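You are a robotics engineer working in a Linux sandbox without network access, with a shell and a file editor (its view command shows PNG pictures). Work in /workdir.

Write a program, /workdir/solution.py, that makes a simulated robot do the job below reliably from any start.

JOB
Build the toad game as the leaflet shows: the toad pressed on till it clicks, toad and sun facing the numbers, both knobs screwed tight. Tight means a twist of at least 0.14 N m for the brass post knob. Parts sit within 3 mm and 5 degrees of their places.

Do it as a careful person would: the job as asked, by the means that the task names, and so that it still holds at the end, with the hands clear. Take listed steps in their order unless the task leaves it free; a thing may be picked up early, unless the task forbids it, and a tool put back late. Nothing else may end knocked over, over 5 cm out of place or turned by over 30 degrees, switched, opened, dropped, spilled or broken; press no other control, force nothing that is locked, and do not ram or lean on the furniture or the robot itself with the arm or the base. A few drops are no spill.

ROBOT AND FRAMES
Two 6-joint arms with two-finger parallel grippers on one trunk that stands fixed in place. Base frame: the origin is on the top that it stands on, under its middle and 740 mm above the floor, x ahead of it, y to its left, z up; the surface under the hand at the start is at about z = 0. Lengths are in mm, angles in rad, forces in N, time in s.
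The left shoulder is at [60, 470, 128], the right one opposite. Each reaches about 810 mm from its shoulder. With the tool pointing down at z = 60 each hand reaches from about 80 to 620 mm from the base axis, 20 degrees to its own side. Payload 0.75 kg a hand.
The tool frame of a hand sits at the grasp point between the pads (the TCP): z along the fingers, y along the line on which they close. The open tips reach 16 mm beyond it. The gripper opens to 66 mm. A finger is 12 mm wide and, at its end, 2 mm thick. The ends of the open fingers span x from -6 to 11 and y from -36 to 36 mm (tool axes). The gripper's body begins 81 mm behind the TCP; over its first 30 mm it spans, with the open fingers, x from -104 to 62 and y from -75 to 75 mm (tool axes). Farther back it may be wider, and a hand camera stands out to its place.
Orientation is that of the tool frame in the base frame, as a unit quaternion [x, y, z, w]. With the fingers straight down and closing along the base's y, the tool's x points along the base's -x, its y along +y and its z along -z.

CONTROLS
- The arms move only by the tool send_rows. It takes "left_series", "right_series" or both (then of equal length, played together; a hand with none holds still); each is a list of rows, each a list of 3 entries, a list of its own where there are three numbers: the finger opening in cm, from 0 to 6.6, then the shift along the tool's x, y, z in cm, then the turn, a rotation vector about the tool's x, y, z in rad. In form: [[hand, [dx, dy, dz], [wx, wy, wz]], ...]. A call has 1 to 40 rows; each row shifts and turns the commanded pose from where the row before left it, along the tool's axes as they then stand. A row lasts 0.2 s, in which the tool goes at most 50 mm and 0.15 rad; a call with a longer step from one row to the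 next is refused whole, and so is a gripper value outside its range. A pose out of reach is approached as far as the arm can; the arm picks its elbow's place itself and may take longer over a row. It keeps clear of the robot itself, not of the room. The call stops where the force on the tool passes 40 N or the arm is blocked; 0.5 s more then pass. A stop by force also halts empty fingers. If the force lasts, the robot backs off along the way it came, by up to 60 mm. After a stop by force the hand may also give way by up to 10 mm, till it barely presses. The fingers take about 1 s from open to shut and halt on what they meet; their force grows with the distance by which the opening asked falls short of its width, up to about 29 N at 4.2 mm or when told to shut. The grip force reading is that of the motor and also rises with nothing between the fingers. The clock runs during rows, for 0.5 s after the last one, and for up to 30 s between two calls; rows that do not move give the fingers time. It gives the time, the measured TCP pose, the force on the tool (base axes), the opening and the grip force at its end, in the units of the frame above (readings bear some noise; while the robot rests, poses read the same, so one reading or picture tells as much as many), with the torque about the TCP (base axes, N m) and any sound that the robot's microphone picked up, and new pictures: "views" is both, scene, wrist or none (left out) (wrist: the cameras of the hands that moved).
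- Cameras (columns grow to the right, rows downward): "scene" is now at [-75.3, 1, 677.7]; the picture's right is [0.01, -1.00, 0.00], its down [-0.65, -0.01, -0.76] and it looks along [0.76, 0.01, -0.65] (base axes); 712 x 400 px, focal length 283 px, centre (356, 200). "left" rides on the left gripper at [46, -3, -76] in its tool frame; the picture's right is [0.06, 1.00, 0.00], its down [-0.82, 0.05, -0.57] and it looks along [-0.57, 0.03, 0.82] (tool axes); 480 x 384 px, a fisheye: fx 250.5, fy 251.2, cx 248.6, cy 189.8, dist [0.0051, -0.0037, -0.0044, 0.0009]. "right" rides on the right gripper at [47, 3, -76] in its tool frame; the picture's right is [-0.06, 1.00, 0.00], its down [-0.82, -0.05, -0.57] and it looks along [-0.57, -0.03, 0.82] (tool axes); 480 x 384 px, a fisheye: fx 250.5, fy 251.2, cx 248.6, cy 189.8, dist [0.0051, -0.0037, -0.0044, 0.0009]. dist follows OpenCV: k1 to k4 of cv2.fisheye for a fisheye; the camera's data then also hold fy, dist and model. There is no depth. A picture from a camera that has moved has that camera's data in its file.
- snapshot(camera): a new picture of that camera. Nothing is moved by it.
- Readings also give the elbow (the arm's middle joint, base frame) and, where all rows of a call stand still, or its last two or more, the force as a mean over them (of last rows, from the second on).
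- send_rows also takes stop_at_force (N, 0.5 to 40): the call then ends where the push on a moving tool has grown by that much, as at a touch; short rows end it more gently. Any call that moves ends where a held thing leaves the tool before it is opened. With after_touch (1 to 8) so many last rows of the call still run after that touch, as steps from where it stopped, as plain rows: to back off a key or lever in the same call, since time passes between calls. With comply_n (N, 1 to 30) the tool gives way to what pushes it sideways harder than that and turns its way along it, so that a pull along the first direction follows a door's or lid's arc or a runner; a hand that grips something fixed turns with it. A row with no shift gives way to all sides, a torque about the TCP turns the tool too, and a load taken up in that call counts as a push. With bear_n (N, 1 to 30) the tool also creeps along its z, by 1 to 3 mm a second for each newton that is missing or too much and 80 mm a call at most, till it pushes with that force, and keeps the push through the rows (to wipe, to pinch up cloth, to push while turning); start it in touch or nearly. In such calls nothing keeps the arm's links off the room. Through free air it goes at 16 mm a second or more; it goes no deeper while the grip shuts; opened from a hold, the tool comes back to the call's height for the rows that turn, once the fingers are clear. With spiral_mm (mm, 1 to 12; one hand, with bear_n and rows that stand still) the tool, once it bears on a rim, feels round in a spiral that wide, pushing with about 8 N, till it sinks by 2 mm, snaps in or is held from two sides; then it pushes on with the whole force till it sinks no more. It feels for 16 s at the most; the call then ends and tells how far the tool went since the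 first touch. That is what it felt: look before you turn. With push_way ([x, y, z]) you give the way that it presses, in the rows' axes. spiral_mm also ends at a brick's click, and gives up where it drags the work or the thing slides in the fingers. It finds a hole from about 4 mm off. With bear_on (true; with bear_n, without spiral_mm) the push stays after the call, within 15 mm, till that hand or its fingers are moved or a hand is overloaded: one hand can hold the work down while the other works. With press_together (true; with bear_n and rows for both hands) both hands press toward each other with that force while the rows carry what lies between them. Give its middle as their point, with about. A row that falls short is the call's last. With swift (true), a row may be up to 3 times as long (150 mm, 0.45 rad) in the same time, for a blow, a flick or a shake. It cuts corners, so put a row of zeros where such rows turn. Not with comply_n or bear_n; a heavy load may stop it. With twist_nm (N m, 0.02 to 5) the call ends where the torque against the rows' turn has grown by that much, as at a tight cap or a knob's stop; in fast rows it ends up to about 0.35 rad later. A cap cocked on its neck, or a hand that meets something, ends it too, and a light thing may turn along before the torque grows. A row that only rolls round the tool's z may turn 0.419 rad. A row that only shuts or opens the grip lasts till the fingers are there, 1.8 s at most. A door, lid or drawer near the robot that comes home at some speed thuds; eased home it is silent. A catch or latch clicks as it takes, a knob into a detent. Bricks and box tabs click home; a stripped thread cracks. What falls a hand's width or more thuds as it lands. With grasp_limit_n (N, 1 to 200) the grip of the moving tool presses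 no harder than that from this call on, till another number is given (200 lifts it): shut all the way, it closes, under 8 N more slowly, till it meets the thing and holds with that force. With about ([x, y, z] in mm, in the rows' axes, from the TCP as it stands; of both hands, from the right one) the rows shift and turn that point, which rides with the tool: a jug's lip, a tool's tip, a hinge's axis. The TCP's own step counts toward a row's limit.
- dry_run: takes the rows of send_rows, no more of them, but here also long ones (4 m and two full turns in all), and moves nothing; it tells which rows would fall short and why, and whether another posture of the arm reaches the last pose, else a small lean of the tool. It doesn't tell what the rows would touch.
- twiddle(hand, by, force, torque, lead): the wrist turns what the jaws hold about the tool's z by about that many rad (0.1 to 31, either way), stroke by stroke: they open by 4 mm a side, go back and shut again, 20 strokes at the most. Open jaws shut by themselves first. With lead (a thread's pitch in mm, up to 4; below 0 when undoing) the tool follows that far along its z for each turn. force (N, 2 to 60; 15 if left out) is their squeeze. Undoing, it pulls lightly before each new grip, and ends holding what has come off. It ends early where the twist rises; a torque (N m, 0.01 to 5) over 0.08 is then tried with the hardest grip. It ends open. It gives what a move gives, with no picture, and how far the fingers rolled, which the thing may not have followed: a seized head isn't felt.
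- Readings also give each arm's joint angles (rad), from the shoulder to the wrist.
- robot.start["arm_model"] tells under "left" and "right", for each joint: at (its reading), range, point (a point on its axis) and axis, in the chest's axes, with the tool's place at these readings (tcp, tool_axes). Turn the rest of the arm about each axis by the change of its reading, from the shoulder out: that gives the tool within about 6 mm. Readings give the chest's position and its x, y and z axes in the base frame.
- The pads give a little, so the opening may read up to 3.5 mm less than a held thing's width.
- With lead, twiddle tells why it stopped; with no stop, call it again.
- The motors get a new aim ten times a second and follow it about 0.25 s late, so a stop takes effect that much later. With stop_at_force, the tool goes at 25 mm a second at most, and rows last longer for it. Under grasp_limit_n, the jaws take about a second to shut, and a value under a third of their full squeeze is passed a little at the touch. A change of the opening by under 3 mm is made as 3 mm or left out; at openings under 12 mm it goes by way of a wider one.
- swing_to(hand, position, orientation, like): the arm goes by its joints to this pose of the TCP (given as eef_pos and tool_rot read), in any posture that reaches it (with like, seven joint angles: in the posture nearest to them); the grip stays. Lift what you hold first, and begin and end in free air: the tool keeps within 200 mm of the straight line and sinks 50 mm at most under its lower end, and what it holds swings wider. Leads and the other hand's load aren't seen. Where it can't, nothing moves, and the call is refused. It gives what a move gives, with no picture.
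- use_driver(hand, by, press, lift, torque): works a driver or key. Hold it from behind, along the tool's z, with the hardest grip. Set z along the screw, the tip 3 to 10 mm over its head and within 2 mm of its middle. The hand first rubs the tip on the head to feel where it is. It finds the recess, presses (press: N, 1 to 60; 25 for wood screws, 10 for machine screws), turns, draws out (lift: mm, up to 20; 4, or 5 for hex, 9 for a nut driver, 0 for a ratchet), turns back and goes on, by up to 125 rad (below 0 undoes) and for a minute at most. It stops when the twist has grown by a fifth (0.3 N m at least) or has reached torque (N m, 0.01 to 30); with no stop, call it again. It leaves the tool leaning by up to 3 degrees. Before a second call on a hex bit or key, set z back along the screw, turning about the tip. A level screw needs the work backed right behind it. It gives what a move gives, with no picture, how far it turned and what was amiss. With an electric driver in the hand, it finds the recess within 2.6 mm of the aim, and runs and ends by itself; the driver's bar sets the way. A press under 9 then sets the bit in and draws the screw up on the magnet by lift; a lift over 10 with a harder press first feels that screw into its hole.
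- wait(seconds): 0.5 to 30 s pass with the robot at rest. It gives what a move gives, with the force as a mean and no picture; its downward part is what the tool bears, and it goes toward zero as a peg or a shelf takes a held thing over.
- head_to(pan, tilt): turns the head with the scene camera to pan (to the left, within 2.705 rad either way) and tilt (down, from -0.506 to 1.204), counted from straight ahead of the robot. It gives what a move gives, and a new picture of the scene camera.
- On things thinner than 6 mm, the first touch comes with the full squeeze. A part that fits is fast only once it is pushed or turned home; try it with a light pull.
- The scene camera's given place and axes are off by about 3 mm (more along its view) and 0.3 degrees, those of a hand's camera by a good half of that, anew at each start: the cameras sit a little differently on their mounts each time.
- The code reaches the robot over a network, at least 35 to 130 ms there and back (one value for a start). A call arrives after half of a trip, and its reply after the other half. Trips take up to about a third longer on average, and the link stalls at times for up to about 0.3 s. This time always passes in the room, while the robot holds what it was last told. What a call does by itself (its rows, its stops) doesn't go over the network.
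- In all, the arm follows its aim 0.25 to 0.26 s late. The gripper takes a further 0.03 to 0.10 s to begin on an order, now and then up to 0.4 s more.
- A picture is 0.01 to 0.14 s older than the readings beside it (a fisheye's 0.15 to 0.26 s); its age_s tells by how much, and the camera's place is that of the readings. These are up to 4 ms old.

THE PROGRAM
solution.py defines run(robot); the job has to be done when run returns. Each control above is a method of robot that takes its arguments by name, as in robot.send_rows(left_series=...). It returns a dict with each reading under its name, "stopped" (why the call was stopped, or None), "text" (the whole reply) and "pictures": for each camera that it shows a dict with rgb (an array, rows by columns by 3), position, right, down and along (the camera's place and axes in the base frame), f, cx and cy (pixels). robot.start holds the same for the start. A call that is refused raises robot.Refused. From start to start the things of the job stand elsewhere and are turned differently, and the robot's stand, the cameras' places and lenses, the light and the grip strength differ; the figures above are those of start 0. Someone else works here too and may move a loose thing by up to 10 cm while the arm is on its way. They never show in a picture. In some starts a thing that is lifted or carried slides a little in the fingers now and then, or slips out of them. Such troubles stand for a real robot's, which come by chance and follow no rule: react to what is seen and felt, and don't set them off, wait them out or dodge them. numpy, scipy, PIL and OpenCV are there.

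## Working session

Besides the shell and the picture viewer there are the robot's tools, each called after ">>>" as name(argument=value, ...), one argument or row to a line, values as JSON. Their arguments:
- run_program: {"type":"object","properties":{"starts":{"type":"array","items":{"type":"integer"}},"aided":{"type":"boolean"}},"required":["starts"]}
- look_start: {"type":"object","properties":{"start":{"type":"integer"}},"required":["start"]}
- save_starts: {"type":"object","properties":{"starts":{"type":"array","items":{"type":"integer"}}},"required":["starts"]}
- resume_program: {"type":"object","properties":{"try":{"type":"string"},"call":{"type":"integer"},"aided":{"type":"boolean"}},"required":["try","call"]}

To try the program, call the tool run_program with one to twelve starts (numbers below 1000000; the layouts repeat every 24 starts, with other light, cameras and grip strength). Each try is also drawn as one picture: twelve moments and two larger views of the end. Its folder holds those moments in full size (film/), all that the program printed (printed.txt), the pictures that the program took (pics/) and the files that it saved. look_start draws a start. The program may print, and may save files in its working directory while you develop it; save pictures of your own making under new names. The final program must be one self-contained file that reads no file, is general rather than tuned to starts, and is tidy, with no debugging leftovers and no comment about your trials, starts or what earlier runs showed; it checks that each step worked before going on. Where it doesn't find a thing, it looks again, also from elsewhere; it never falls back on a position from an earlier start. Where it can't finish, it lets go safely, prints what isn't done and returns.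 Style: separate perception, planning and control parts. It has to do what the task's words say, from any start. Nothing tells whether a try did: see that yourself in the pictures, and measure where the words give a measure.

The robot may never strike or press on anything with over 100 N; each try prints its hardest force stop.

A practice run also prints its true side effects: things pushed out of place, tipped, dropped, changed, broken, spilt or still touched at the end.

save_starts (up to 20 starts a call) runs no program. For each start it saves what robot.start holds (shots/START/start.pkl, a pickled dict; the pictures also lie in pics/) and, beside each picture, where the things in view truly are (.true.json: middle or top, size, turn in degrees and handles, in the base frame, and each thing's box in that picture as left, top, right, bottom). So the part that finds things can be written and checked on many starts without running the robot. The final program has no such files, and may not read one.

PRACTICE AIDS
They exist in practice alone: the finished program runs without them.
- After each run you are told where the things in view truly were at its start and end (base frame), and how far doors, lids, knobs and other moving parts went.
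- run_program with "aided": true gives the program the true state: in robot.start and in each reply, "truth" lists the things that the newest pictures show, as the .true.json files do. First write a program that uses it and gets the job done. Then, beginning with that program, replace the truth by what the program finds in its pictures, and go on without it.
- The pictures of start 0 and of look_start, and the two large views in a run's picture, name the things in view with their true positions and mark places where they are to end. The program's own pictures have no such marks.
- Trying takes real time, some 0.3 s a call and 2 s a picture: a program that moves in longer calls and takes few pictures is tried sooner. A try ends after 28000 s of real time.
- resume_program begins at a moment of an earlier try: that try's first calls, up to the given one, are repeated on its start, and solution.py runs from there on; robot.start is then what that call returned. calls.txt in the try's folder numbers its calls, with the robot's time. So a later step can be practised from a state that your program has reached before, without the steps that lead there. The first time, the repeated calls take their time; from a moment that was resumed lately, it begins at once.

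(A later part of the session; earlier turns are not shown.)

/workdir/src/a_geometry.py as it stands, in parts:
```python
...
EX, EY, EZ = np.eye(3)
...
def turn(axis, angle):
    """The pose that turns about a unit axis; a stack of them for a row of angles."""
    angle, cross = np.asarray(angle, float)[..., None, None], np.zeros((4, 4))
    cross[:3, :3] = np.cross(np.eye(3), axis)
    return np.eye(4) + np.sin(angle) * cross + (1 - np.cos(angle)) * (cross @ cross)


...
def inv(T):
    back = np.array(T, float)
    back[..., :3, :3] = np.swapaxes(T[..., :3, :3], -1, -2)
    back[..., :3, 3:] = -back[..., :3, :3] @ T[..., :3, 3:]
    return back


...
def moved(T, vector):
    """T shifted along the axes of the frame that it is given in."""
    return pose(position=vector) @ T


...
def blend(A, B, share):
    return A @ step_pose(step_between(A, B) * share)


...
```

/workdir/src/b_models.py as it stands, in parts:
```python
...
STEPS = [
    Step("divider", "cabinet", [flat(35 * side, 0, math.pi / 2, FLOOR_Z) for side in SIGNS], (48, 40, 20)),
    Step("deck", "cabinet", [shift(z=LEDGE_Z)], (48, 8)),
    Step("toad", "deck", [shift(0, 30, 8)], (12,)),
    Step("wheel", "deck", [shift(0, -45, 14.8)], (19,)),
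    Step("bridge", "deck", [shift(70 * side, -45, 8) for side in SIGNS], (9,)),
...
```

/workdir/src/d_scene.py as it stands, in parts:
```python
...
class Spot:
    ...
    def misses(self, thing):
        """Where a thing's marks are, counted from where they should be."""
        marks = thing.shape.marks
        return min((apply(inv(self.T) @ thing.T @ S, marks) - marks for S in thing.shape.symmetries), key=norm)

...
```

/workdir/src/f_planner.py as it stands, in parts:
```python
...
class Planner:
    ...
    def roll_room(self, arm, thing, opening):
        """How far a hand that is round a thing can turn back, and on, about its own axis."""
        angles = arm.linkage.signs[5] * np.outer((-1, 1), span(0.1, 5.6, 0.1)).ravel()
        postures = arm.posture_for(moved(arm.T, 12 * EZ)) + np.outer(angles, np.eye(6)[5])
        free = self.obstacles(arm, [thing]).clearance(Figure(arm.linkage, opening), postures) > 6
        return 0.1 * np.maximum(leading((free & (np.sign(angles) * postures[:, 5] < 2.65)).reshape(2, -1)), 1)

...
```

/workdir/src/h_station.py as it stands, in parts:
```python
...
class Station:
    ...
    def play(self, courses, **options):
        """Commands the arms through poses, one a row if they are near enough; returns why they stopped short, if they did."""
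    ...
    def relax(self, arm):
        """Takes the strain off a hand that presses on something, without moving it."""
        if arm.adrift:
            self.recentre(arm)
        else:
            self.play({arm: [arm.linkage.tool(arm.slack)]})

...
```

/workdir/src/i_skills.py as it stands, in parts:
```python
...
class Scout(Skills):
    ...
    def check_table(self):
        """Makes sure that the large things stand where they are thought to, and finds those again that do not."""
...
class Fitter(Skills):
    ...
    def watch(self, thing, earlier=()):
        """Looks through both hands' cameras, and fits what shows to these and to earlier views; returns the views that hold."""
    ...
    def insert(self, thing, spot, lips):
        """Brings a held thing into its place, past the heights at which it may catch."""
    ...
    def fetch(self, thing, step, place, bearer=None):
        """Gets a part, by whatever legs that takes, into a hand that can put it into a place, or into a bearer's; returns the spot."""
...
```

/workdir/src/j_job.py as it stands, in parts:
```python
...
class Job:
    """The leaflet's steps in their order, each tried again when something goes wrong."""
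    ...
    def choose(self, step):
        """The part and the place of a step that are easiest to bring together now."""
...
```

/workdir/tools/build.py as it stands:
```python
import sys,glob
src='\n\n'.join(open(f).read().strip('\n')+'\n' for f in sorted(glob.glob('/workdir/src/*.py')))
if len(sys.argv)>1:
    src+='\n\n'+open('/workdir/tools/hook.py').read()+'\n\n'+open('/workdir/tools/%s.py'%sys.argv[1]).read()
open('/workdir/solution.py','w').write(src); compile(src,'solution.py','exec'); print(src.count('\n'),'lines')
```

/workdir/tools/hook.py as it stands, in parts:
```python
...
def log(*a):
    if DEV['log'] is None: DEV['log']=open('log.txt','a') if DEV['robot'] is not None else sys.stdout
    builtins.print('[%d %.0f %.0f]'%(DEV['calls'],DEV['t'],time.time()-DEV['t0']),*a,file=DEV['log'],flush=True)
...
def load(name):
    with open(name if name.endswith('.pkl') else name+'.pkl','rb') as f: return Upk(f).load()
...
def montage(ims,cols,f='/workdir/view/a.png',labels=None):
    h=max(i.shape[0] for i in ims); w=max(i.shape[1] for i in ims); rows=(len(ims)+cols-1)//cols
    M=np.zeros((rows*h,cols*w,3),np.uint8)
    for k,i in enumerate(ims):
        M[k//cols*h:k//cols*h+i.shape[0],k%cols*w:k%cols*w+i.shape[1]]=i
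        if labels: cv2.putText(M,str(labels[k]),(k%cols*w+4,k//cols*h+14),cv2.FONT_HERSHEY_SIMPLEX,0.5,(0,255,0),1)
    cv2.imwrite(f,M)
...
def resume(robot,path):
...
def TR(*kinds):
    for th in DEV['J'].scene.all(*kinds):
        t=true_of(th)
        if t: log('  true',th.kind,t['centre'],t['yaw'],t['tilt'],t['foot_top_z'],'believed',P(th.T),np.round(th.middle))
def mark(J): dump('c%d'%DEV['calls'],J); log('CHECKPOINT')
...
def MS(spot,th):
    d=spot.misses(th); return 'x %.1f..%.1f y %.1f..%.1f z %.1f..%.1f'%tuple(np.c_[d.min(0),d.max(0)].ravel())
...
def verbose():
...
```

```bash
cd /workdir; cat tools/x_wig.py; cat runs/041_start100/log.txt | cut -c1-260 | head -50; grep -h "INSERTED knob" -B7 runs/05[0-7]_*/log.txt | grep -v "slow\|settle\|sight\|in hand" | cut -c1-150 | head -150
```

```text
verbose(); Job.ATTEMPTS=2
def own(F,th,spot,h,aside,R):
    arm=th.carrier.arm; st=F.station
    pts=[aside+np.r_[r*math.cos(a),r*math.sin(a),0] for a,r in zip(np.linspace(0,4*math.pi,49),np.linspace(0.3,1,49)*R)]
    for k in range(0,48,6):
        path=np.array([arm.posture_for(spot.tool(th,h,p)) for p in pts[k:k+7]])
        st.follow({arm:path},2.0,free=False)
        log('   own',np.round(pts[k+6][:2],1),MS(spot,th),arm.force)
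        if spot.misses(th)[:,2].mean()<h+3: break
@guarded
def run(robot):
    J=resume(robot,'039_start100/c628'); F=J.fitter; st=J.station; step=STEPS[6]
    J.scout.check_table()
    th,place=J.choose(step); spot=F.fetch(th,step,place); CUR['spot']=spot; arm=th.carrier.arm; lip=40
    F.travel(arm,arm.posture_for(spot.tool(th,lip+15))); views=F.observe(th,spot,lip+5)
    for how,aside,yaw in (('none',(0,0),0),('none',(0,0),0),('spiral',(0,2.2),0),('own',(0,2.2),0),('spiral',(2.5,-2.5),0),('own',(2.5,-2.5),0),('spiral',(0,1),0.8),('own',(0,1),0.8)):
        aside=np.r_[aside,0.0]; sp=Spot(spot.base,spot.T@turn(EZ,yaw*DEG))
        log('#######',how,aside,yaw)
        views=F.aim(th,sp,lip+3,views,aside); F.lower(th,sp.tool(th,lip-6,aside)); log('  down',MS(spot,th))
        if how=='spiral':
            t=DEV['t']; st.bear(arm,8,rows=2,spiral_mm=5); log('  spiral',DEV['t']-t,[l for l in st.robot.last['text'].split('\n') if not l.startswith(('left_','right_','chest','head','t:'))],MS(spot,th))
        if how=='own': own(F,th,sp,lip-6,aside,5)
        views=F.watch(th); log('  grip',S(step_between(shift(*PAD),th.carrier.link.T)),'cab',P(spot.base.T))
        st.relax(arm); F.glide_to(arm,moved(arm.T,(lip+8-spot.misses(th)[:,2].min())*EZ),pace=8.0); views=F.watch(th)
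    TR('cabinet')
[629 976 1210] table [('cabinet', 0.92), ('deck tray', 0.94), ('leaflet', 0.69), ('board tray', 0.94)]
[629 976 1210] ROUTE side board left fit 0.4 pad[ 0  0 42] lean0 w6 (439.3 178.2 66.0 | 0.0 0.0 179.7) None
[629 976 1210] ROUTE side board left hand over 10.7 pad[76  0 28] lean30 w6 (399.6 -90.6 174.8 | -20.8 -0.4 85.5) pad[ 0  0 42] lean15 w6
[629 976 1211] ROUTE side board left fit 0.4 pad[ 0  0 42] lean0 w6 (439.3 178.2 66.0 | 0.0 0.0 179.7) None
[629 976 1211] ROUTE side board left hand over 10.7 pad[76  0 28] lean30 w6 (399.6 -90.6 174.8 | -20.8 -0.4 85.5) pad[ 0  0 42] lean15 w6
[629 976 1211] ROUTE side board left fit 0.4 pad[ 0  0 42] lean0 w6 (439.3 178.2 66.0 | 0.0 0.0 179.7) None
[633 986 1220] sight side board True [0.94 0.9 ] (438.8 358.1 5.0 | 0.0 -0.0 90.2) 
[636 989 1224] sight side board True [0.92 0.86] (439.5 358.9 5.0 | -0.0 -0.0 90.0) 
[640 994 1230] fingers 0 [5.3]
[643 997 1236] sight side board True [0.83 0.85] (439.2 358.1 27.6 | 0.8 0.0 90.1) 
[643 997 1236] ROUTE side board left fit 0.4 pad[ 0  1 42] lean0 w5 (440.8 178.5 66.0 | -0.0 0.0 -0.5) None
[646 1003 1246] in hand (28.67 1.15 -8.12 | -0.18 -24.37 0.37)
[646 1003 1247] sight side board True [0.66 0.74] (470.6 178.8 112.5 | -0.0 -24.8 -0.7) 
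[652 1011 1264] in hand (-21.69 1.00 17.55 | 0.05 24.57 0.59)
[652 1011 1265] sight side board True [0.73 0.87] (440.9 178.9 120.4 | 1.6 -0.4 -0.1) 
[652 1011 1265] observed 3 x 0.2..0.2 y 2.7..3.3 z 53.7..55.1 (0.04 1.35 0.32 | 1.62 0.06 -0.15) [0.9 0.9]
[652 1011 1265] ####### none [0. 0. 0.] 0
[659 1020 1281] watch x -0.8..-0.8 y 2.3..2.7 z 42.7..43.3 | x -0.8..-0.8 y 2.0..2.3 z 43.2..44.0 [0.74 0.82]
[666 1026 1294] watch x 0.7..0.7 y 0.3..0.5 z 42.6..43.0 | x -0.1..-0.1 y 0.1..0.4 z 42.9..42.9 [0.72 0.81]
[667 1030 1300] lowered (0.58 0.59 -5.18 | -0.42 0.33 0.03) [ 1.7 -1.4 12.9]
[667 1030 1300]   down x 0.9..0.9 y -0.9..-0.8 z 38.7..39.8
[671 1032 1311] watch x 0.9..0.9 y -0.9..-0.8 z 38.7..39.8 | x -0.2..-0.2 y -2.1..-1.2 z 39.0..41.7 [0.67 0.79]
[671 1032 1311]   grip (0.15 0.96 -0.82 | 0.39 -1.40 0.07) cab (440.4 54.0 -0.0 | -0.0 0.0 89.9)
[677 1037 1322] watch x -0.6..-0.6 y -2.0..-1.2 z 46.5..49.3 | x 1.1..1.1 y -2.4..-1.6 z 47.3..48.1 [0.7  0.82]
[677 1037 1322] ####### none [0. 0. 0.] 0
[682 1041 1330] watch x -0.0..0.0 y -0.7..-0.0 z 43.1..43.2 | x 0.3..0.4 y -1.0..0.2 z 43.1..43.8 [0.67 0.82]
[689 1047 1342] watch x 0.5..0.5 y -0.6..-0.3 z 42.4..43.1 | x 0.2..0.2 y -0.3..0.0 z 43.1..44.0 [0.7  0.81]
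[690 1050 1347] lowered (0.38 -0.25 -1.20 | 0.02 0.10 0.06) [ 7.2 -6.4  0.5]
[690 1050 1347]   down x 0.5..0.5 y 0.2..0.4 z 35.1..35.4
[694 1053 1353] watch x 0.5..0.5 y 0.2..0.4 z 35.1..35.4 | x 0.7..0.7 y 0.0..0.9 z 34.0..35.7 [0.71 0.79]
[694 1053 1353]   grip (1.08 1.26 0.23 | 0.69 -0.48 0.19) cab (439.9 55.8 -0.0 | -0.0 0.0 89.7)
[700 1058 1365] watch x 1.4..1.4 y -0.5..0.2 z 48.4..51.6 | x 1.4..1.4 y -0.5..-0.5 z 50.5..52.1 [0.7  0.82]
[700 1058 1365] ####### spiral [0.  2.2 0. ] 0
[707 1064 1376] watch x -0.2..-0.2 y 3.2..3.3 z 42.2..42.8 | x 0.1..0.1 y 3.0..3.1 z 42.7..42.9 [0.71 0.82]
[708 1067 1380] lowered (0.40 0.18 -5.27 | -0.42 0.43 0.00) [ 0.6 -1.8 12.5]
[708 1067 1380]   down x 0.7..0.7 y 1.7..1.7 z 38.6..40.0
[709 1071 1393] REPLY send_rows stopped in row 2 (left hand): it sank and bears again, or is held from two sides; the commanded pose is now the measured one | ["left joints allow a turn about the tool's z of: [0.349, -5.585]", 'the left tool went since the fir
[709 1071 1393]   spiral 4.7000000000000455 ["left joints allow a turn about the tool's z of: [0.349, -5.585]", 'the left tool went since the first touch: [-3.4, -1.7, -17.0]', 'stopped in row 2 (left hand): it sank and bears again, or is held from two sides; 
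[713 1074 1402] watch x -2.9..-2.9 y 0.0..0.1 z 22.1..22.7 | x 0.2..1.2 y -1.5..0.3 z 14.7..33.6 [0.64 0.82]
[713 1074 1402]   grip (0.33 1.26 -1.65 | 0.13 4.64 0.45) cab (439.5 55.6 -0.0 | -0.0 0.0 89.7)
[719 1080 1415] watch x -0.4..0.7 y -1.1..0.1 z 47.9..67.8 | x 2.4..5.3 y -0.1..0.4 z 43.0..76.0 [0.72 0.87]
[719 1080 1415] ####### own [0.  2.2 0. ] 0
[726 1086 1428] watch x -1.1..-1.1 y 2.4..2.4 z 42.5..42.8 | x -2.0..-2.0 y 2.0..2.9 z 40.4..42.9 [0.69 0.86]
[733 1093 1440] watch x -0.5..-0.5 y 2.5..2.8 z 42.1..42.7 | x -0.3..-0.3 y 2.3..2.3 z 41.7..42.5 [0.7  0.86]
[734 1096 1446] lowered (-0.65 0.46 -1.26 | 0.05 0.11 -0.33) [ 0.5 -2.   5.3]
[734 1096 1446]   down x -0.4..-0.3 y 1.3..2.4 z 35.2..35.5
[735 1097 1450]    own [0.  4.1] x -0.1..-0.1 y 1.5..2.0 z 34.9..35.0 [ 8.4 -7.2  2.7]
[739 1100 1459] watch x -0.1..-0.1 y 1.5..2.0 z 34.9..35.0 | x 1.4..1.7 y 0.9..2.4 z 29.7..39.9 [0.68 0.85]
[739 1100 1459]   grip (0.10 1.05 0.02 | 0.08 11.06 -0.37) cab (440.0 54.6 -0.0 | 0.0 0.0 89.7)
[745 1105 1473] watch x 1.1..1.5 y 0.8..2.7 z 47.6..58.1 | x 1.4..1.7 y 0.7..2.4 z 50.0..59.2 [0.68 0.86]
[956 1502 1938] lowered (0.08 -0.18 -5.29 | 0.22 -0.45 -0.25) [2.1 0.  6.9]
[960 1504 1946] watch x -0.3..-0.2 y -0.1..-0.1 z 10.3..10.3 | x 0.3..0.7 y 0.1..0.2 z 11.0..11.0 [0.83 0.95]
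[967 1510 1956] watch x 0.3..0.3 y -0.4..-0.4 z 14.3..14.3 | x -0.4..-0.4 y -0.6..-0.5 z 13.7..13.7 [0.77 0.96]
[972 1516 1967] lowered (-0.28 -0.28 -2.23 | -0.09 0.05 -0.01) [ 0.2 -0.5 11.6]
[976 1518 1975] watch x 0.2..0.3 y -0.2..-0.1 z 7.2..7.2 | x 0.3..0.3 y 0.0..0.1 z 6.3..6.3 [0.81 0.98]
[978 1521 1980] lowered (-0.28 -0.15 -3.24 | -0.16 -0.38 0.30) [-3.   1.6  6.8]
[978 1521 1980] INSERTED knob x 0.3..0.4 y 0.0..0.1 z 6.2..6.2
--
[1110 1717 2250] watch x 0.2..0.2 y -0.4..-0.4 z 15.6..15.6 | x -1.5..-1.3 y 0.2..0.3 z 13.8..13.8 [0.73 0.94]
[1116 1722 2258] watch x -0.0..-0.0 y -0.2..-0.2 z 14.8..14.8 | x -0.3..-0.2 y -0.4..-0.4 z 16.2..16.2 [0.74 0.94]
[1121 1728 2267] lowered (0.09 -0.12 -3.23 | 0.04 -0.21 0.38) [ 1.3  1.6 12. ]
[1125 1731 2274] watch x -0.2..-0.2 y -0.1..-0.0 z 8.2..8.2 | x -0.1..0.1 y 0.0..0.1 z 7.8..7.8 [0.72 0.94]
[1128 1734 2281] lowered (-0.13 0.16 -4.91 | -0.12 -0.61 -0.21) [3.4 7.4 3.7]
[1128 1734 2281] INSERTED knob x 0.0..0.1 y -0.0..0.0 z 7.9..7.9
--
[999 1452 2077] observed 3 x 3.5..4.6 y -3.5..-3.1 z 25.5..25.5 (0.77 -0.17 -2.37 | -0.22 -1.80 -0.70) [0.81 0.78]
[1006 1467 2096] watch x 0.1..0.1 y -0.2..-0.2 z 15.4..15.4 | x 3.1..3.2 y -5.5..-5.4 z 11.2..11.2 [0.53 0.94]
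[1013 1472 2105] watch x 0.2..0.2 y -0.5..-0.5 z 16.2..16.2 | x 0.8..0.8 y -0.5..0.0 z 15.7..15.7 [0.49 0.91]
[1020 1479 2112] lowered (0.14 0.39 -0.76 | 0.13 0.42 0.19) [ 2.5 -4.2  0. ]
[1024 1481 2117] watch x 0.1..0.2 y 0.4..0.5 z 5.7..5.7 | x -0.5..-0.2 y 0.9..1.9 z 6.4..6.5 [0.61 0.93]
[1032 1488 2128] lowered (-0.82 0.27 -2.72 | 0.22 -0.06 0.01) [ 2.1 -3.   1.8]
[1032 1488 2128] INSERTED knob x 0.0..0.1 y -0.2..-0.1 z 5.9..5.9
--
[1072 1568 2239] observed 3 x 0.5..0.6 y -1.9..-1.6 z 27.0..27.0 (-1.07 0.01 -0.41 | 2.05 -0.41 0.10) [0.83 0.91]
[1080 1577 2251] watch x -0.4..-0.4 y -0.1..-0.1 z 14.6..14.6 | x -0.3..-0.2 y -0.7..-0.5 z 14.9..14.9 [0.76 0.95]
[1085 1582 2259] lowered (-0.31 -0.12 -2.91 | 0.02 -0.35 0.21) [-1.5 -0.2  1.6]
[1089 1584 2265] watch x 0.3..0.3 y 0.3..0.3 z 7.9..7.9 | x 0.1..0.2 y 0.1..0.3 z 7.3..7.3 [0.76 0.97]
[1093 1588 2274] lowered (-0.39 0.16 -4.13 | 0.37 -0.33 -0.04) [4.1 7.2 3.7]
[1093 1588 2274] INSERTED knob x 0.2..0.2 y 0.2..0.3 z 7.1..7.1
--
[1219 1641 2309] observed 3 x -0.6..-0.6 y 1.1..1.2 z 30.3..30.3 (0.10 0.30 -1.40 | -1.55 -2.53 -0.31) [0.88 0.79]
[1226 1649 2321] watch x -0.5..-0.5 y -0.1..-0.1 z 14.0..14.0 | x -0.5..-0.4 y 0.3..0.7 z 11.6..11.6 [0.76 0.96]
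[1232 1655 2332] lowered (0.40 0.84 -2.49 | 0.01 -0.02 0.27) [ 2.5 -2.8  3.5]
[1236 1658 2339] watch x 0.9..0.9 y 0.2..0.2 z 7.5..7.5 | x 0.3..0.3 y -0.0..0.1 z 7.3..7.3 [0.8  0.98]
[1239 1660 2346] lowered (0.00 0.33 -4.32 | -0.04 -0.22 0.23) [ 3.6 -2.6  5.5]
[1239 1660 2346] INSERTED knob x 0.4..0.4 y 0.0..0.1 z 7.3..7.3
--
[1386 1868 2697] watch x 0.1..0.1 y -0.4..-0.4 z 11.4..11.4 | x 0.2..0.2 y -0.2..-0.0 z 10.8..10.8 [0.82 0.91]
[1392 1873 2710] watch x 0.3..0.3 y 0.1..0.1 z 15.1..15.1 | x 0.0..0.1 y -0.1..0.1 z 14.7..14.7 [0.8  0.91]
[1397 1878 2724] lowered (0.40 0.21 -2.73 | 0.32 -0.30 -0.17) [-2.1 -3.   5.6]
[1401 1881 2734] watch x -0.3..-0.3 y 0.2..0.2 z 7.7..7.7 | x -0.6..-0.0 y 0.0..0.2 z 7.6..7.6 [0.83 0.89]
[1407 1886 2753] lowered (-0.18 0.36 -5.06 | -0.09 0.12 -0.24) [2.8 4.1 5.3]
[1407 1886 2753] INSERTED knob x -0.3..-0.2 y 0.1..0.1 z 8.1..8.1
--
[959 1497 2190] observed 3 x -2.0..-2.0 y -2.0..-1.9 z 24.9..24.9 (0.24 0.14 0.06 | -0.47 -2.89 0.27) [0.82 0.81]
[964 1503 2200] watch x 0.0..0.1 y 0.5..0.5 z 13.5..13.5 | x -0.1..-0.0 y 0.2..0.3 z 13.5..13.5 [0.67 0.95]
[969 1508 2209] lowered (-0.47 -0.50 -0.48 | 0.30 -0.15 -0.24) [ 1.6 -1.1 10.2]
[973 1511 2218] watch x -0.0..-0.0 y -0.8..-0.7 z 5.5..5.5 | x 0.3..0.3 y -0.3..-0.2 z 6.6..6.6 [0.79 0.93]
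[975 1513 2223] lowered (-0.42 0.06 -3.55 | 0.31 -0.31 -0.34) [ 4.4 -5.8  4.1]
[975 1513 2223] INSERTED knob x 0.3..0.3 y -0.3..-0.3 z 6.6..6.6
--
[1105 1714 2604] watch x -0.3..-0.3 y -0.4..-0.4 z 15.4..15.4 | x -0.7..-0.6 y -1.0..-0.8 z 13.5..13.5 [0.65 0.94]
[1113 1722 2618] watch x 0.5..0.5 y -0.0..0.0 z 14.8..14.8 | x 0.4..0.5 y -0.6..-0.5 z 14.7..14.7 [0.63 0.95]
[1118 1728 2628] lowered (-0.36 -0.36 -2.34 | 0.08 -0.21 0.12) [-0.2 -0.7 10.6]
[1122 1730 2637] watch x 0.4..0.4 y -0.2..-0.2 z 7.4..7.4 | x 0.4..0.5 y -0.2..-0.1 z 6.9..6.9 [0.77 0.96]
[1125 1733 2647] lowered (-0.33 -0.40 -3.89 | -0.18 -0.69 -0.02) [-4.6 -4.8  3.5]
[1125 1733 2647] INSERTED knob x 0.4..0.5 y -0.3..-0.2 z 6.9..6.9
--
[1044 1508 2098] watch x 0.1..0.1 y -0.1..-0.1 z 15.5..15.5 | x -0.3..-0.3 y -1.6..-1.4 z 15.8..15.8 [0.76 0.97]
[1050 1513 2107] watch x 0.5..0.5 y 0.1..0.2 z 14.4..14.4 | x 0.5..0.5 y 0.1..0.3 z 15.7..15.7 [0.72 0.94]
[1055 1519 2117] lowered (0.50 0.16 -3.11 | 0.13 -0.31 0.07) [-3.   3.8  7.7]
[1059 1521 2124] watch x 0.2..0.3 y 0.3..0.4 z 8.1..8.1 | x 0.4..0.5 y 0.3..0.4 z 8.2..8.2 [0.74 0.95]
[1062 1524 2132] lowered (0.40 0.25 -5.20 | 0.07 -0.37 -0.01) [ 4.3 -3.7  4.7]
[1062 1524 2132] INSERTED knob x 0.4..0.4 y 0.3..0.3 z 8.2..8.2
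--
[1218 1769 2569] observed 3 x -0.9..-0.6 y -0.7..-0.7 z 28.7..28.7 (0.35 0.23 -4.24 | 0.87 1.60 -0.12) [0.89 0.68]
[1224 1777 2584] watch x 0.5..0.5 y -0.2..-0.1 z 14.4..14.4 | x 0.4..0.5 y -0.6..-0.4 z 12.4..12.4 [0.58 0.85]
[1229 1782 2597] lowered (0.52 -0.37 -3.39 | -0.61 -0.63 0.15) [-0.4 -0.3 11.7]
[1233 1785 2607] watch x 0.4..0.5 y -0.1..-0.0 z 8.4..8.4 | x 0.3..0.7 y -0.3..-0.2 z 8.2..8.2 [0.78 0.88]
[1238 1790 2621] lowered (0.24 -0.04 -5.34 | -0.27 -0.67 -0.09) [2.4 2.8 6.1]
[1238 1790 2621] INSERTED knob x 0.3..0.4 y -0.2..-0.2 z 8.3..8.3
--
[1005 1547 2194] watch x -0.5..-0.4 y -0.2..-0.1 z 14.7..14.7 | x 0.1..0.2 y -1.0..-0.9 z 14.0..14.0 [0.77 0.96]
[1011 1552 2203] watch x 0.2..0.3 y -0.4..-0.4 z 15.3..15.3 | x -0.4..-0.3 y -0.2..-0.2 z 15.5..15.5 [0.73 0.97]
[1016 1558 2213] lowered (0.18 0.74 -3.09 | -0.03 -0.10 -0.00) [ 1.   0.2 10.6]
[1020 1560 2223] watch x 0.5..0.5 y -0.6..-0.6 z 8.1..8.1 | x -0.0..0.0 y -0.3..-0.2 z 7.4..7.4 [0.78 0.97]
[1023 1563 2230] lowered (-0.20 0.25 -4.45 | 0.24 -0.36 0.11) [ 4.3 -5.8  3.9]
[1023 1563 2230] INSERTED knob x -0.1..-0.0 y -0.3..-0.3 z 7.4..7.4
--
[1159 1765 2611] watch x -0.4..-0.4 y -0.5..-0.5 z 14.5..14.5 | x -0.9..-0.7 y -0.6..-0.2 z 13.3..13.4 [0.69 0.95]
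[1166 1771 2623] watch x -0.4..-0.3 y -0.2..-0.2 z 14.4..14.4 | x 0.3..0.3 y -0.7..-0.6 z 15.0..15.0 [0.7  0.94]
[1171 1778 2637] lowered (0.14 -0.72 -3.16 | -0.01 0.12 0.15) [ 0.9  0.8 11.2]
[1175 1781 2646] watch x 0.7..0.7 y 0.3..0.3 z 8.1..8.1 | x 0.2..0.3 y 0.2..0.2 z 7.5..7.5 [0.72 0.92]
[1178 1784 2654] lowered (-0.04 -0.24 -4.45 | 0.04 -0.42 0.11) [ 0.5 -0.2 12.5]
[1178 1784 2654] INSERTED knob x 0.2..0.2 y 0.2..0.2 z 7.4..7.4
--
[1139 1447 2245] watch x 0.3..0.3 y -0.0..-0.0 z 15.6..15.6 | x 1.2..1.5 y -0.6..-0.4 z 13.3..13.4 [0.72 0.95]
[1148 1454 2258] watch x 0.3..0.3 y -0.6..-0.5 z 14.4..14.4 | x -0.4..-0.2 y -0.3..-0.3 z 12.9..12.9 [0.8  0.95]
[1153 1459 2267] lowered (-0.16 -0.07 -1.75 | 0.16 -0.58 -0.13) [-5.7  5.4  1. ]
[1157 1462 2276] watch x -0.1..-0.1 y 0.2..0.3 z 6.8..6.8 | x -0.4..-0.3 y -0.1..-0.0 z 6.9..6.9 [0.85 0.96]
[1159 1464 2281] lowered (-0.30 0.18 -3.75 | -0.06 -0.40 -0.36) [-1.9  0.5 12.6]
[1159 1464 2281] INSERTED knob x -0.3..-0.3 y -0.0..0.0 z 6.8..6.8
--
[1284 1644 2634] observed 3 x -0.0..0.2 y -0.1..-0.0 z 25.1..25.1 (0.91 0.44 -1.40 | 0.74 0.59 0.55) [0.87 0.74]
[1290 1652 2650] watch x 0.2..0.2 y 0.5..0.5 z 14.1..14.1 | x 0.7..0.8 y 0.8..0.8 z 12.7..12.7 [0.5  0.81]
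[1294 1656 2660] lowered (-0.89 1.01 -3.49 | -0.09 -0.17 0.03) [1.5 0.9 8.5]
[1298 1658 2669] watch x 1.3..1.4 y 0.2..0.2 z 8.5..8.5 | x -0.3..-0.1 y 0.3..0.5 z 7.9..7.9 [0.85 0.87]
[1302 1662 2681] lowered (0.03 0.10 -4.66 | -0.03 -0.47 -0.22) [2.8 4.9 4.3]
[1302 1662 2681] INSERTED knob x -0.1..-0.0 y 0.2..0.3 z 7.6..7.6
--
[942 1357 1954] watch x 0.4..0.4 y 0.1..0.1 z 15.4..15.4 | x -0.8..-0.7 y 1.3..1.5 z 12.2..12.2 [0.82 0.96]
[949 1364 1965] watch x -0.0..-0.0 y -0.2..-0.2 z 13.6..13.6 | x -0.2..-0.2 y -0.2..-0.1 z 14.1..14.1 [0.77 0.96]
[954 1369 1974] lowered (0.35 0.21 -2.81 | 0.20 -0.13 -0.26) [0.6 0.4 7.9]
[958 1372 1982] watch x 0.0..0.0 y 0.4..0.4 z 7.8..7.8 | x 0.0..0.1 y 0.3..0.4 z 7.4..7.4 [0.82 0.96]
[961 1374 1990] lowered (0.06 0.22 -4.49 | 0.03 0.08 -0.15) [ 2.1 -2.3  5.7]
[961 1374 1990] INSERTED knob x 0.1..0.1 y 0.2..0.2 z 7.5..7.5
--
[984 1616 3549] observed 3 x -1.3..-1.2 y -2.6..-2.4 z 27.4..27.4 (-1.03 0.18 0.98 | 1.39 -0.83 -0.18) [0.88 0.75]
[990 1626 3567] watch x -0.3..-0.3 y 0.1..0.1 z 15.5..15.5 | x 0.3..0.4 y -0.2..-0.1 z 15.6..15.6 [0.83 0.95]
[995 1633 3583] lowered (-0.31 -0.52 -1.93 | 0.08 -0.30 -0.07) [ 0.  -0.8  8.9]
[999 1636 3595] watch x 0.3..0.3 y 0.6..0.6 z 6.9..6.9 | x -0.1..0.0 y 0.2..0.3 z 7.0..7.0 [0.82 0.97]
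[1002 1640 3607] lowered (-0.51 0.07 -3.90 | 0.08 -0.32 -0.11) [2.9 4.5 5. ]
[1002 1640 3607] INSERTED knob x -0.2..-0.1 y 0.3..0.4 z 6.9..6.9
--
[1124 1848 4058] observed 3 x -0.3..-0.2 y -1.7..-1.7 z 26.0..26.0 (-0.57 -0.19 -1.36 | 0.47 -0.80 -0.43) [0.88 0.84]
[1131 1860 4082] watch x -0.3..-0.3 y -0.1..-0.1 z 14.5..14.5 | x -0.7..-0.6 y -0.5..-0.4 z 14.5..14.5 [0.78 0.93]
[1136 1867 4100] lowered (0.27 0.32 -2.78 | -0.25 -0.06 0.03) [ 3.2 -6.2  5.1]
[1140 1870 4114] watch x 0.4..0.4 y 0.3..0.3 z 7.8..7.8 | x 0.1..0.2 y -0.5..-0.4 z 7.1..7.1 [0.83 0.92]
[1143 1874 4127] lowered (-0.80 0.17 -4.25 | 0.16 -0.38 -0.23) [ 3.4 -4.3  5.2]
[1143 1874 4127] INSERTED knob x 0.2..0.2 y -0.9..-0.8 z 7.3..7.3
--
[1040 1681 3691] watch x 0.2..0.2 y 0.4..0.5 z 15.5..15.5 | x -0.1..0.0 y 0.3..0.4 z 15.9..15.9 [0.66 0.96]
[1045 1687 3707] lowered (0.20 -0.29 -3.31 | 0.40 -0.33 -0.02) [-1.4  1.5  7. ]
[1049 1691 3720] watch x -0.4..-0.4 y 0.2..0.3 z 8.3..8.3 | x 0.1..0.2 y -0.1..-0.1 z 6.9..6.9 [0.75 0.98]
[1051 1694 3729] lowered (-0.33 0.12 -3.80 | -0.04 -0.16 -0.13) [-0.2 -1.  12.9]
[1051 1694 3729] INSERTED knob x 0.1..0.1 y -0.2..-0.2 z 6.8..6.8
--
[1177 1913 4208] observed 3 x -0.7..-0.4 y -0.0..0.1 z 29.0..29.0 (0.05 0.13 -1.48 | 1.31 0.72 -0.45) [0.89 0.68]
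[1182 1923 4234] watch x -0.4..-0.4 y 0.2..0.2 z 14.7..14.7 | x 0.1..0.3 y 0.3..0.4 z 12.5..12.5 [0.54 0.91]
[1186 1929 4254] lowered (-0.10 0.54 -3.30 | -0.29 -0.17 -0.08) [4.1 7.  4. ]
[1190 1932 4269] watch x 0.3..0.4 y 0.4..0.4 z 8.3..8.3 | x 0.1..0.3 y -0.1..0.0 z 7.2..7.2 [0.85 0.97]
[1193 1937 4284] lowered (-0.53 0.41 -4.03 | 0.41 -0.12 -0.10) [3.  4.1 4.3]
[1193 1937 4284] INSERTED knob x 0.3..0.3 y -0.1..-0.1 z 7.1..7.1
--
[1034 1636 3576] observed 3 x -1.1..-1.1 y -1.3..-1.2 z 28.6..28.6 (0.36 0.15 -1.36 | -0.29 1.54 0.01) [0.85 0.82]
[1043 1648 3597] watch x 0.0..0.0 y -0.4..-0.4 z 14.9..14.9 | x -0.4..-0.1 y 0.4..0.8 z 12.9..13.0 [0.72 0.97]
[1050 1657 3620] lowered (0.26 0.33 -3.39 | -0.24 -0.19 -0.08) [2.2 1.3 4. ]
[1054 1660 3634] watch x -0.0..0.0 y 0.6..0.6 z 8.4..8.4 | x -0.2..-0.1 y 0.0..0.1 z 7.9..7.9 [0.78 0.97]
[1057 1665 3647] lowered (-0.14 0.26 -4.67 | 0.00 -0.46 -0.20) [2.7 1.2 5.9]
[1057 1665 3647] INSERTED knob x 0.1..0.1 y 0.2..0.3 z 7.7..7.7
--
[1183 1884 4132] observed 3 x 0.2..0.3 y -1.3..-0.9 z 27.2..27.2 (-0.21 -0.17 -0.74 | -2.23 0.04 -0.39) [0.85 0.94]
[1190 1896 4156] watch x 0.3..0.3 y 0.1..0.1 z 15.4..15.4 | x -0.7..-0.3 y -0.3..0.1 z 12.6..12.6 [0.73 0.96]
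[1197 1904 4180] lowered (-0.14 0.13 -1.69 | 0.07 0.02 0.02) [ 4.5 -7.   2.8]
[1201 1909 4197] watch x -0.1..-0.1 y 0.1..0.1 z 6.7..6.7 | x 0.1..0.1 y 0.1..0.2 z 6.8..6.8 [0.81 0.9 ]
[1203 1912 4206] lowered (-0.46 -0.12 -3.71 | 0.04 -0.37 0.41) [ 0.3 -1.9  9.2]
[1203 1912 4206] INSERTED knob x 0.2..0.2 y 0.2..0.3 z 6.7..6.7
--
[1022 1632 3501] watch x 0.1..0.2 y 0.1..0.2 z 12.0..12.0 | x -1.2..-0.8 y -0.1..0.2 z 11.4..11.4 [0.85 0.92]
[1028 1639 3517] watch x -0.0..0.0 y 0.5..0.5 z 15.5..15.5 | x 0.2..0.3 y -0.1..-0.1 z 14.3..14.3 [0.8  0.93]
```

```bash
cd /workdir; cat > /tmp/z2.py <<'E'
exec(open('/workdir/tools/mv.py').read())
run=sys.argv[1]; ims=[]
for a in sys.argv[2:]:
    n,x,y=map(int,a.split(','))
    v=load('/workdir/runs/%s/v%03d'%(run,n)); raw=v.picture.rgb[:,:,::-1]; ov=cv2.imread('/workdir/runs/%s/v%03d.png'%(run,n))
    ims+=[cv2.resize((255*(raw[y-40:y+40,x-40:x+40]/255.)**.75).astype(np.uint8),None,fx=8,fy=8,interpolation=cv2.INTER_CUBIC),cv2.resize(ov[2*y-80:2*y+80,2*x-80:2*x+80],None,fx=4,fy=4,interpolation=cv2.INTER_CUBIC)]
montage(ims,4)
E
python3 /tmp/z2.py 057_start231 1125,252,115 1134,250,122 1127,244,160 1136,246,160
```

```text
(no output)
```

View /workdir/view/a.png

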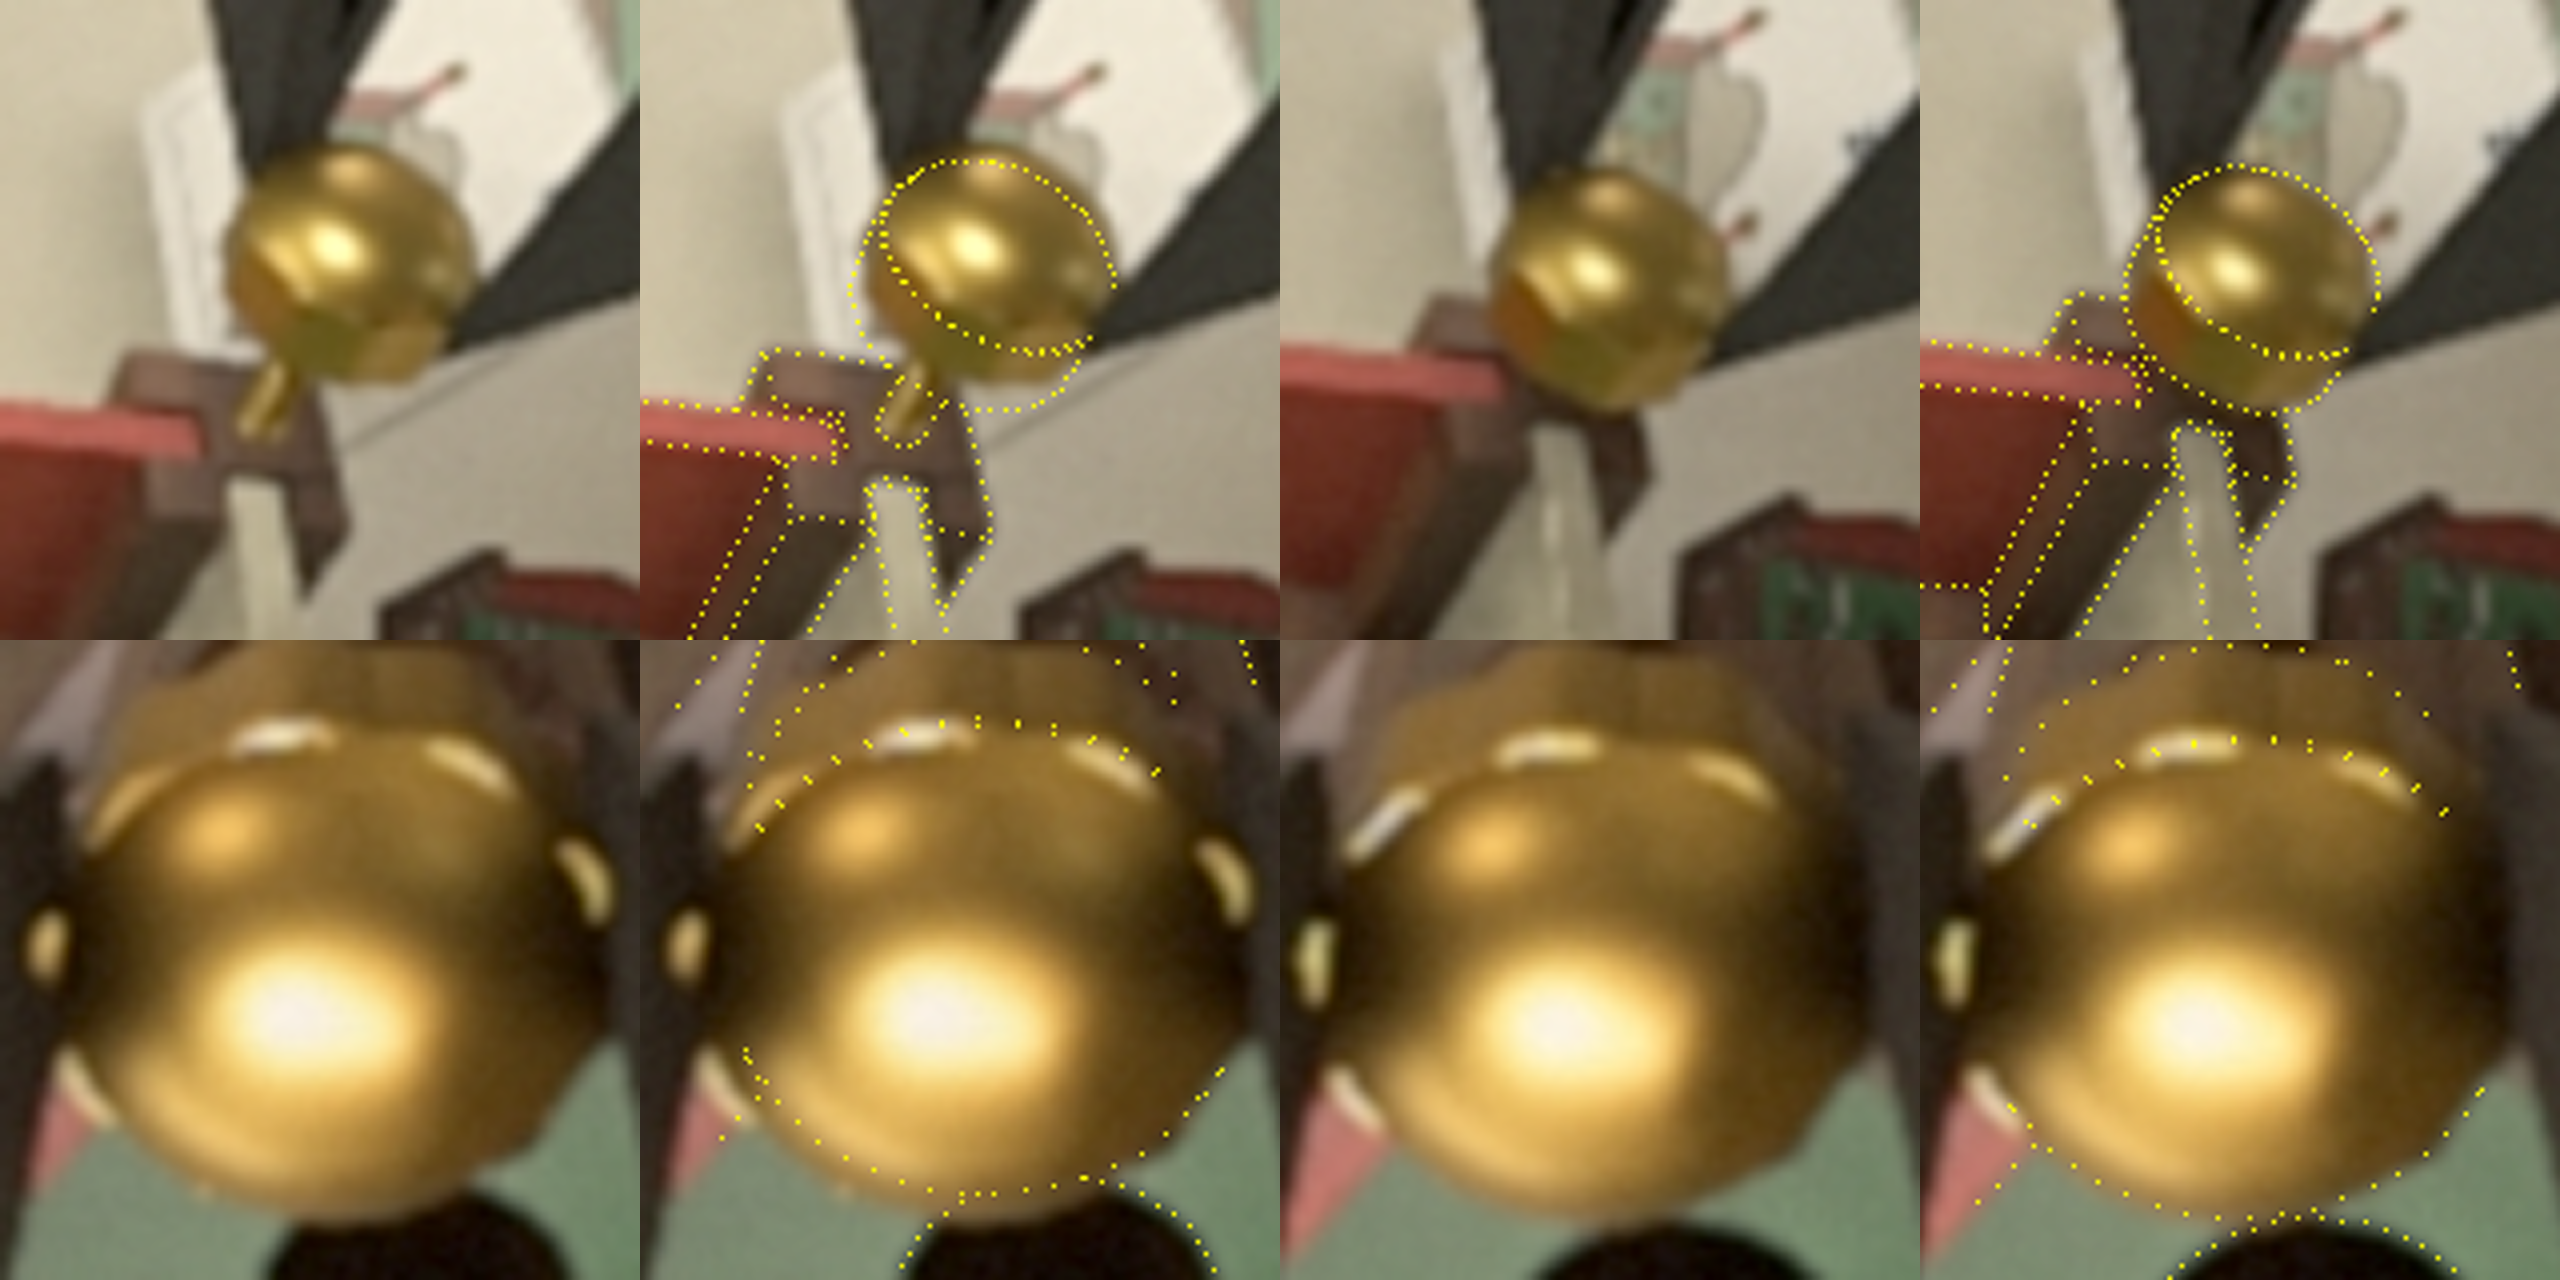

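```bash
cd /workdir; cat > tools/x_thr.py <<'E'
verbose(); Job.ATTEMPTS=2
def pull(F,th,spot,tag):
    st=F.station; arm=th.carrier.arm; z0=spot.misses(th)[0,2]; C=arm.commanded
    st.relax(arm); z1=spot.misses(th)[0,2]
    st.play({arm:[moved(arm.commanded,k*EZ) for k in (3,6,8,8)]}); z2=spot.misses(th)[0,2]; f=arm.force.copy()
    log('PULL',tag,'z %.1f relaxed %.1f pulled %.1f'%(z0,z1,z2),f,'opening',arm.opening)
    st.play({arm:[blend(arm.commanded,C,k) for k in (.3,.6,1,1)]}); log('   back',MS(spot,th),arm.force)
@guarded
def run(robot):
    J=resume(robot,'057_start231/c1090'); F=J.fitter; st=J.station; step=STEPS[7]
    J.scout.check_table()
    th,place=J.choose(step); spot=F.fetch(th,step,place); F.insert(th,spot,step.lips); arm=th.carrier.arm; mark(J)
    log('room',J.planner.roll_room(arm,th,38))
    pull(F,th,spot,'0')
    for k in range(6):
        axis=inv(arm.T)@spot.T
        r=st.play({arm:arm.commanded@axis@turn(EZ,-np.linspace(0,0.4,4)[1:])@inv(axis)},twist_nm=0.12)
        F.watch(th); TR('knob'); pull(F,th,spot,'%.1f'%(0.4*k+0.4))
E
python3 tools/build.py x_thr
```

```text
3053 lines
```

>>> resume_program(
  try="057_start231",
  call=1090,
  aided=true,
)

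```text
start 231: the program ran to its end; ended at 1714 s after 98 calls; force stops 0; side effects: sapo knob is still touched; picture: runs/058_start231/film.png
truly, at the start (base frame, mm): toad game cabinet middle [483.0, 47.0, 59.0], turned 16.0 degrees; cream sun board middle [404.0, 351.0, 58.0], turned 91.0 degrees; red side board middle [450.0, 352.0, 32.0], turned 91.0 degrees; red side board middle [496.0, 353.0, 32.0], turned 91.0 degrees; pale divider middle [542.0, 354.0, 28.0], turned 91.0 degrees; pale divider middle [588.0, 355.0, 28.0], turned 91.0 degrees; green deck middle [470.0, -245.0, 40.0], turned 90.0 degrees; yellow paddle wheel middle [540.0, -397.0, 11.0], turned 18.0 degrees; chrome bridge middle [643.0, 296.0, 23.0], turned 91.0 degrees; chrome bridge middle [691.0, 374.0, 22.0], turned 177.0 degrees; brass toad middle [619.0, -163.0, 34.0], turned 90.0 degrees; brass post knob middle [590.0, -345.0, 14.0], turned 90.0 degrees; brass post knob middle [608.0, -293.0, 14.0], turned 55.0 degrees; toad game leaflet middle [200.0, -37.0, 133.0], turned 92.0 degrees; grey parts tray middle [520.0, -245.0, 12.0], turned 90.0 degrees
truly, at the end (base frame, mm): toad game cabinet middle [431.0, 50.0, 59.0], turned 91.0 degrees; cream sun board middle [333.0, 47.0, 119.0], turned 91.0 degrees; red side board middle [428.0, 173.0, 93.0], turned -179.0 degrees; red side board middle [434.0, -71.0, 93.0], turned 1.0 degrees; green deck middle [432.0, 50.0, 75.0], turned 91.0 degrees; yellow paddle wheel middle [477.0, 50.0, 84.0], turned 91.0 degrees; chrome bridge middle [475.0, 122.0, 84.0], turned 91.0 degrees; chrome bridge middle [479.0, -18.0, 84.0], turned 91.0 degrees; brass toad middle [406.0, 50.0, 95.0], turned 89.0 degrees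; brass post knob middle [334.0, -77.0, 121.0], turned 22.0 degrees; brass post knob middle [328.0, 172.0, 115.0], turned 126.0 degrees; toad game leaflet middle [200.0, -36.0, 133.0], turned 91.0 degrees; grey parts tray middle [522.0, -249.0, 12.0], turned 90.0 degrees; grey parts tray middle [525.0, 358.0, 10.0], turned 90.0 degrees
```

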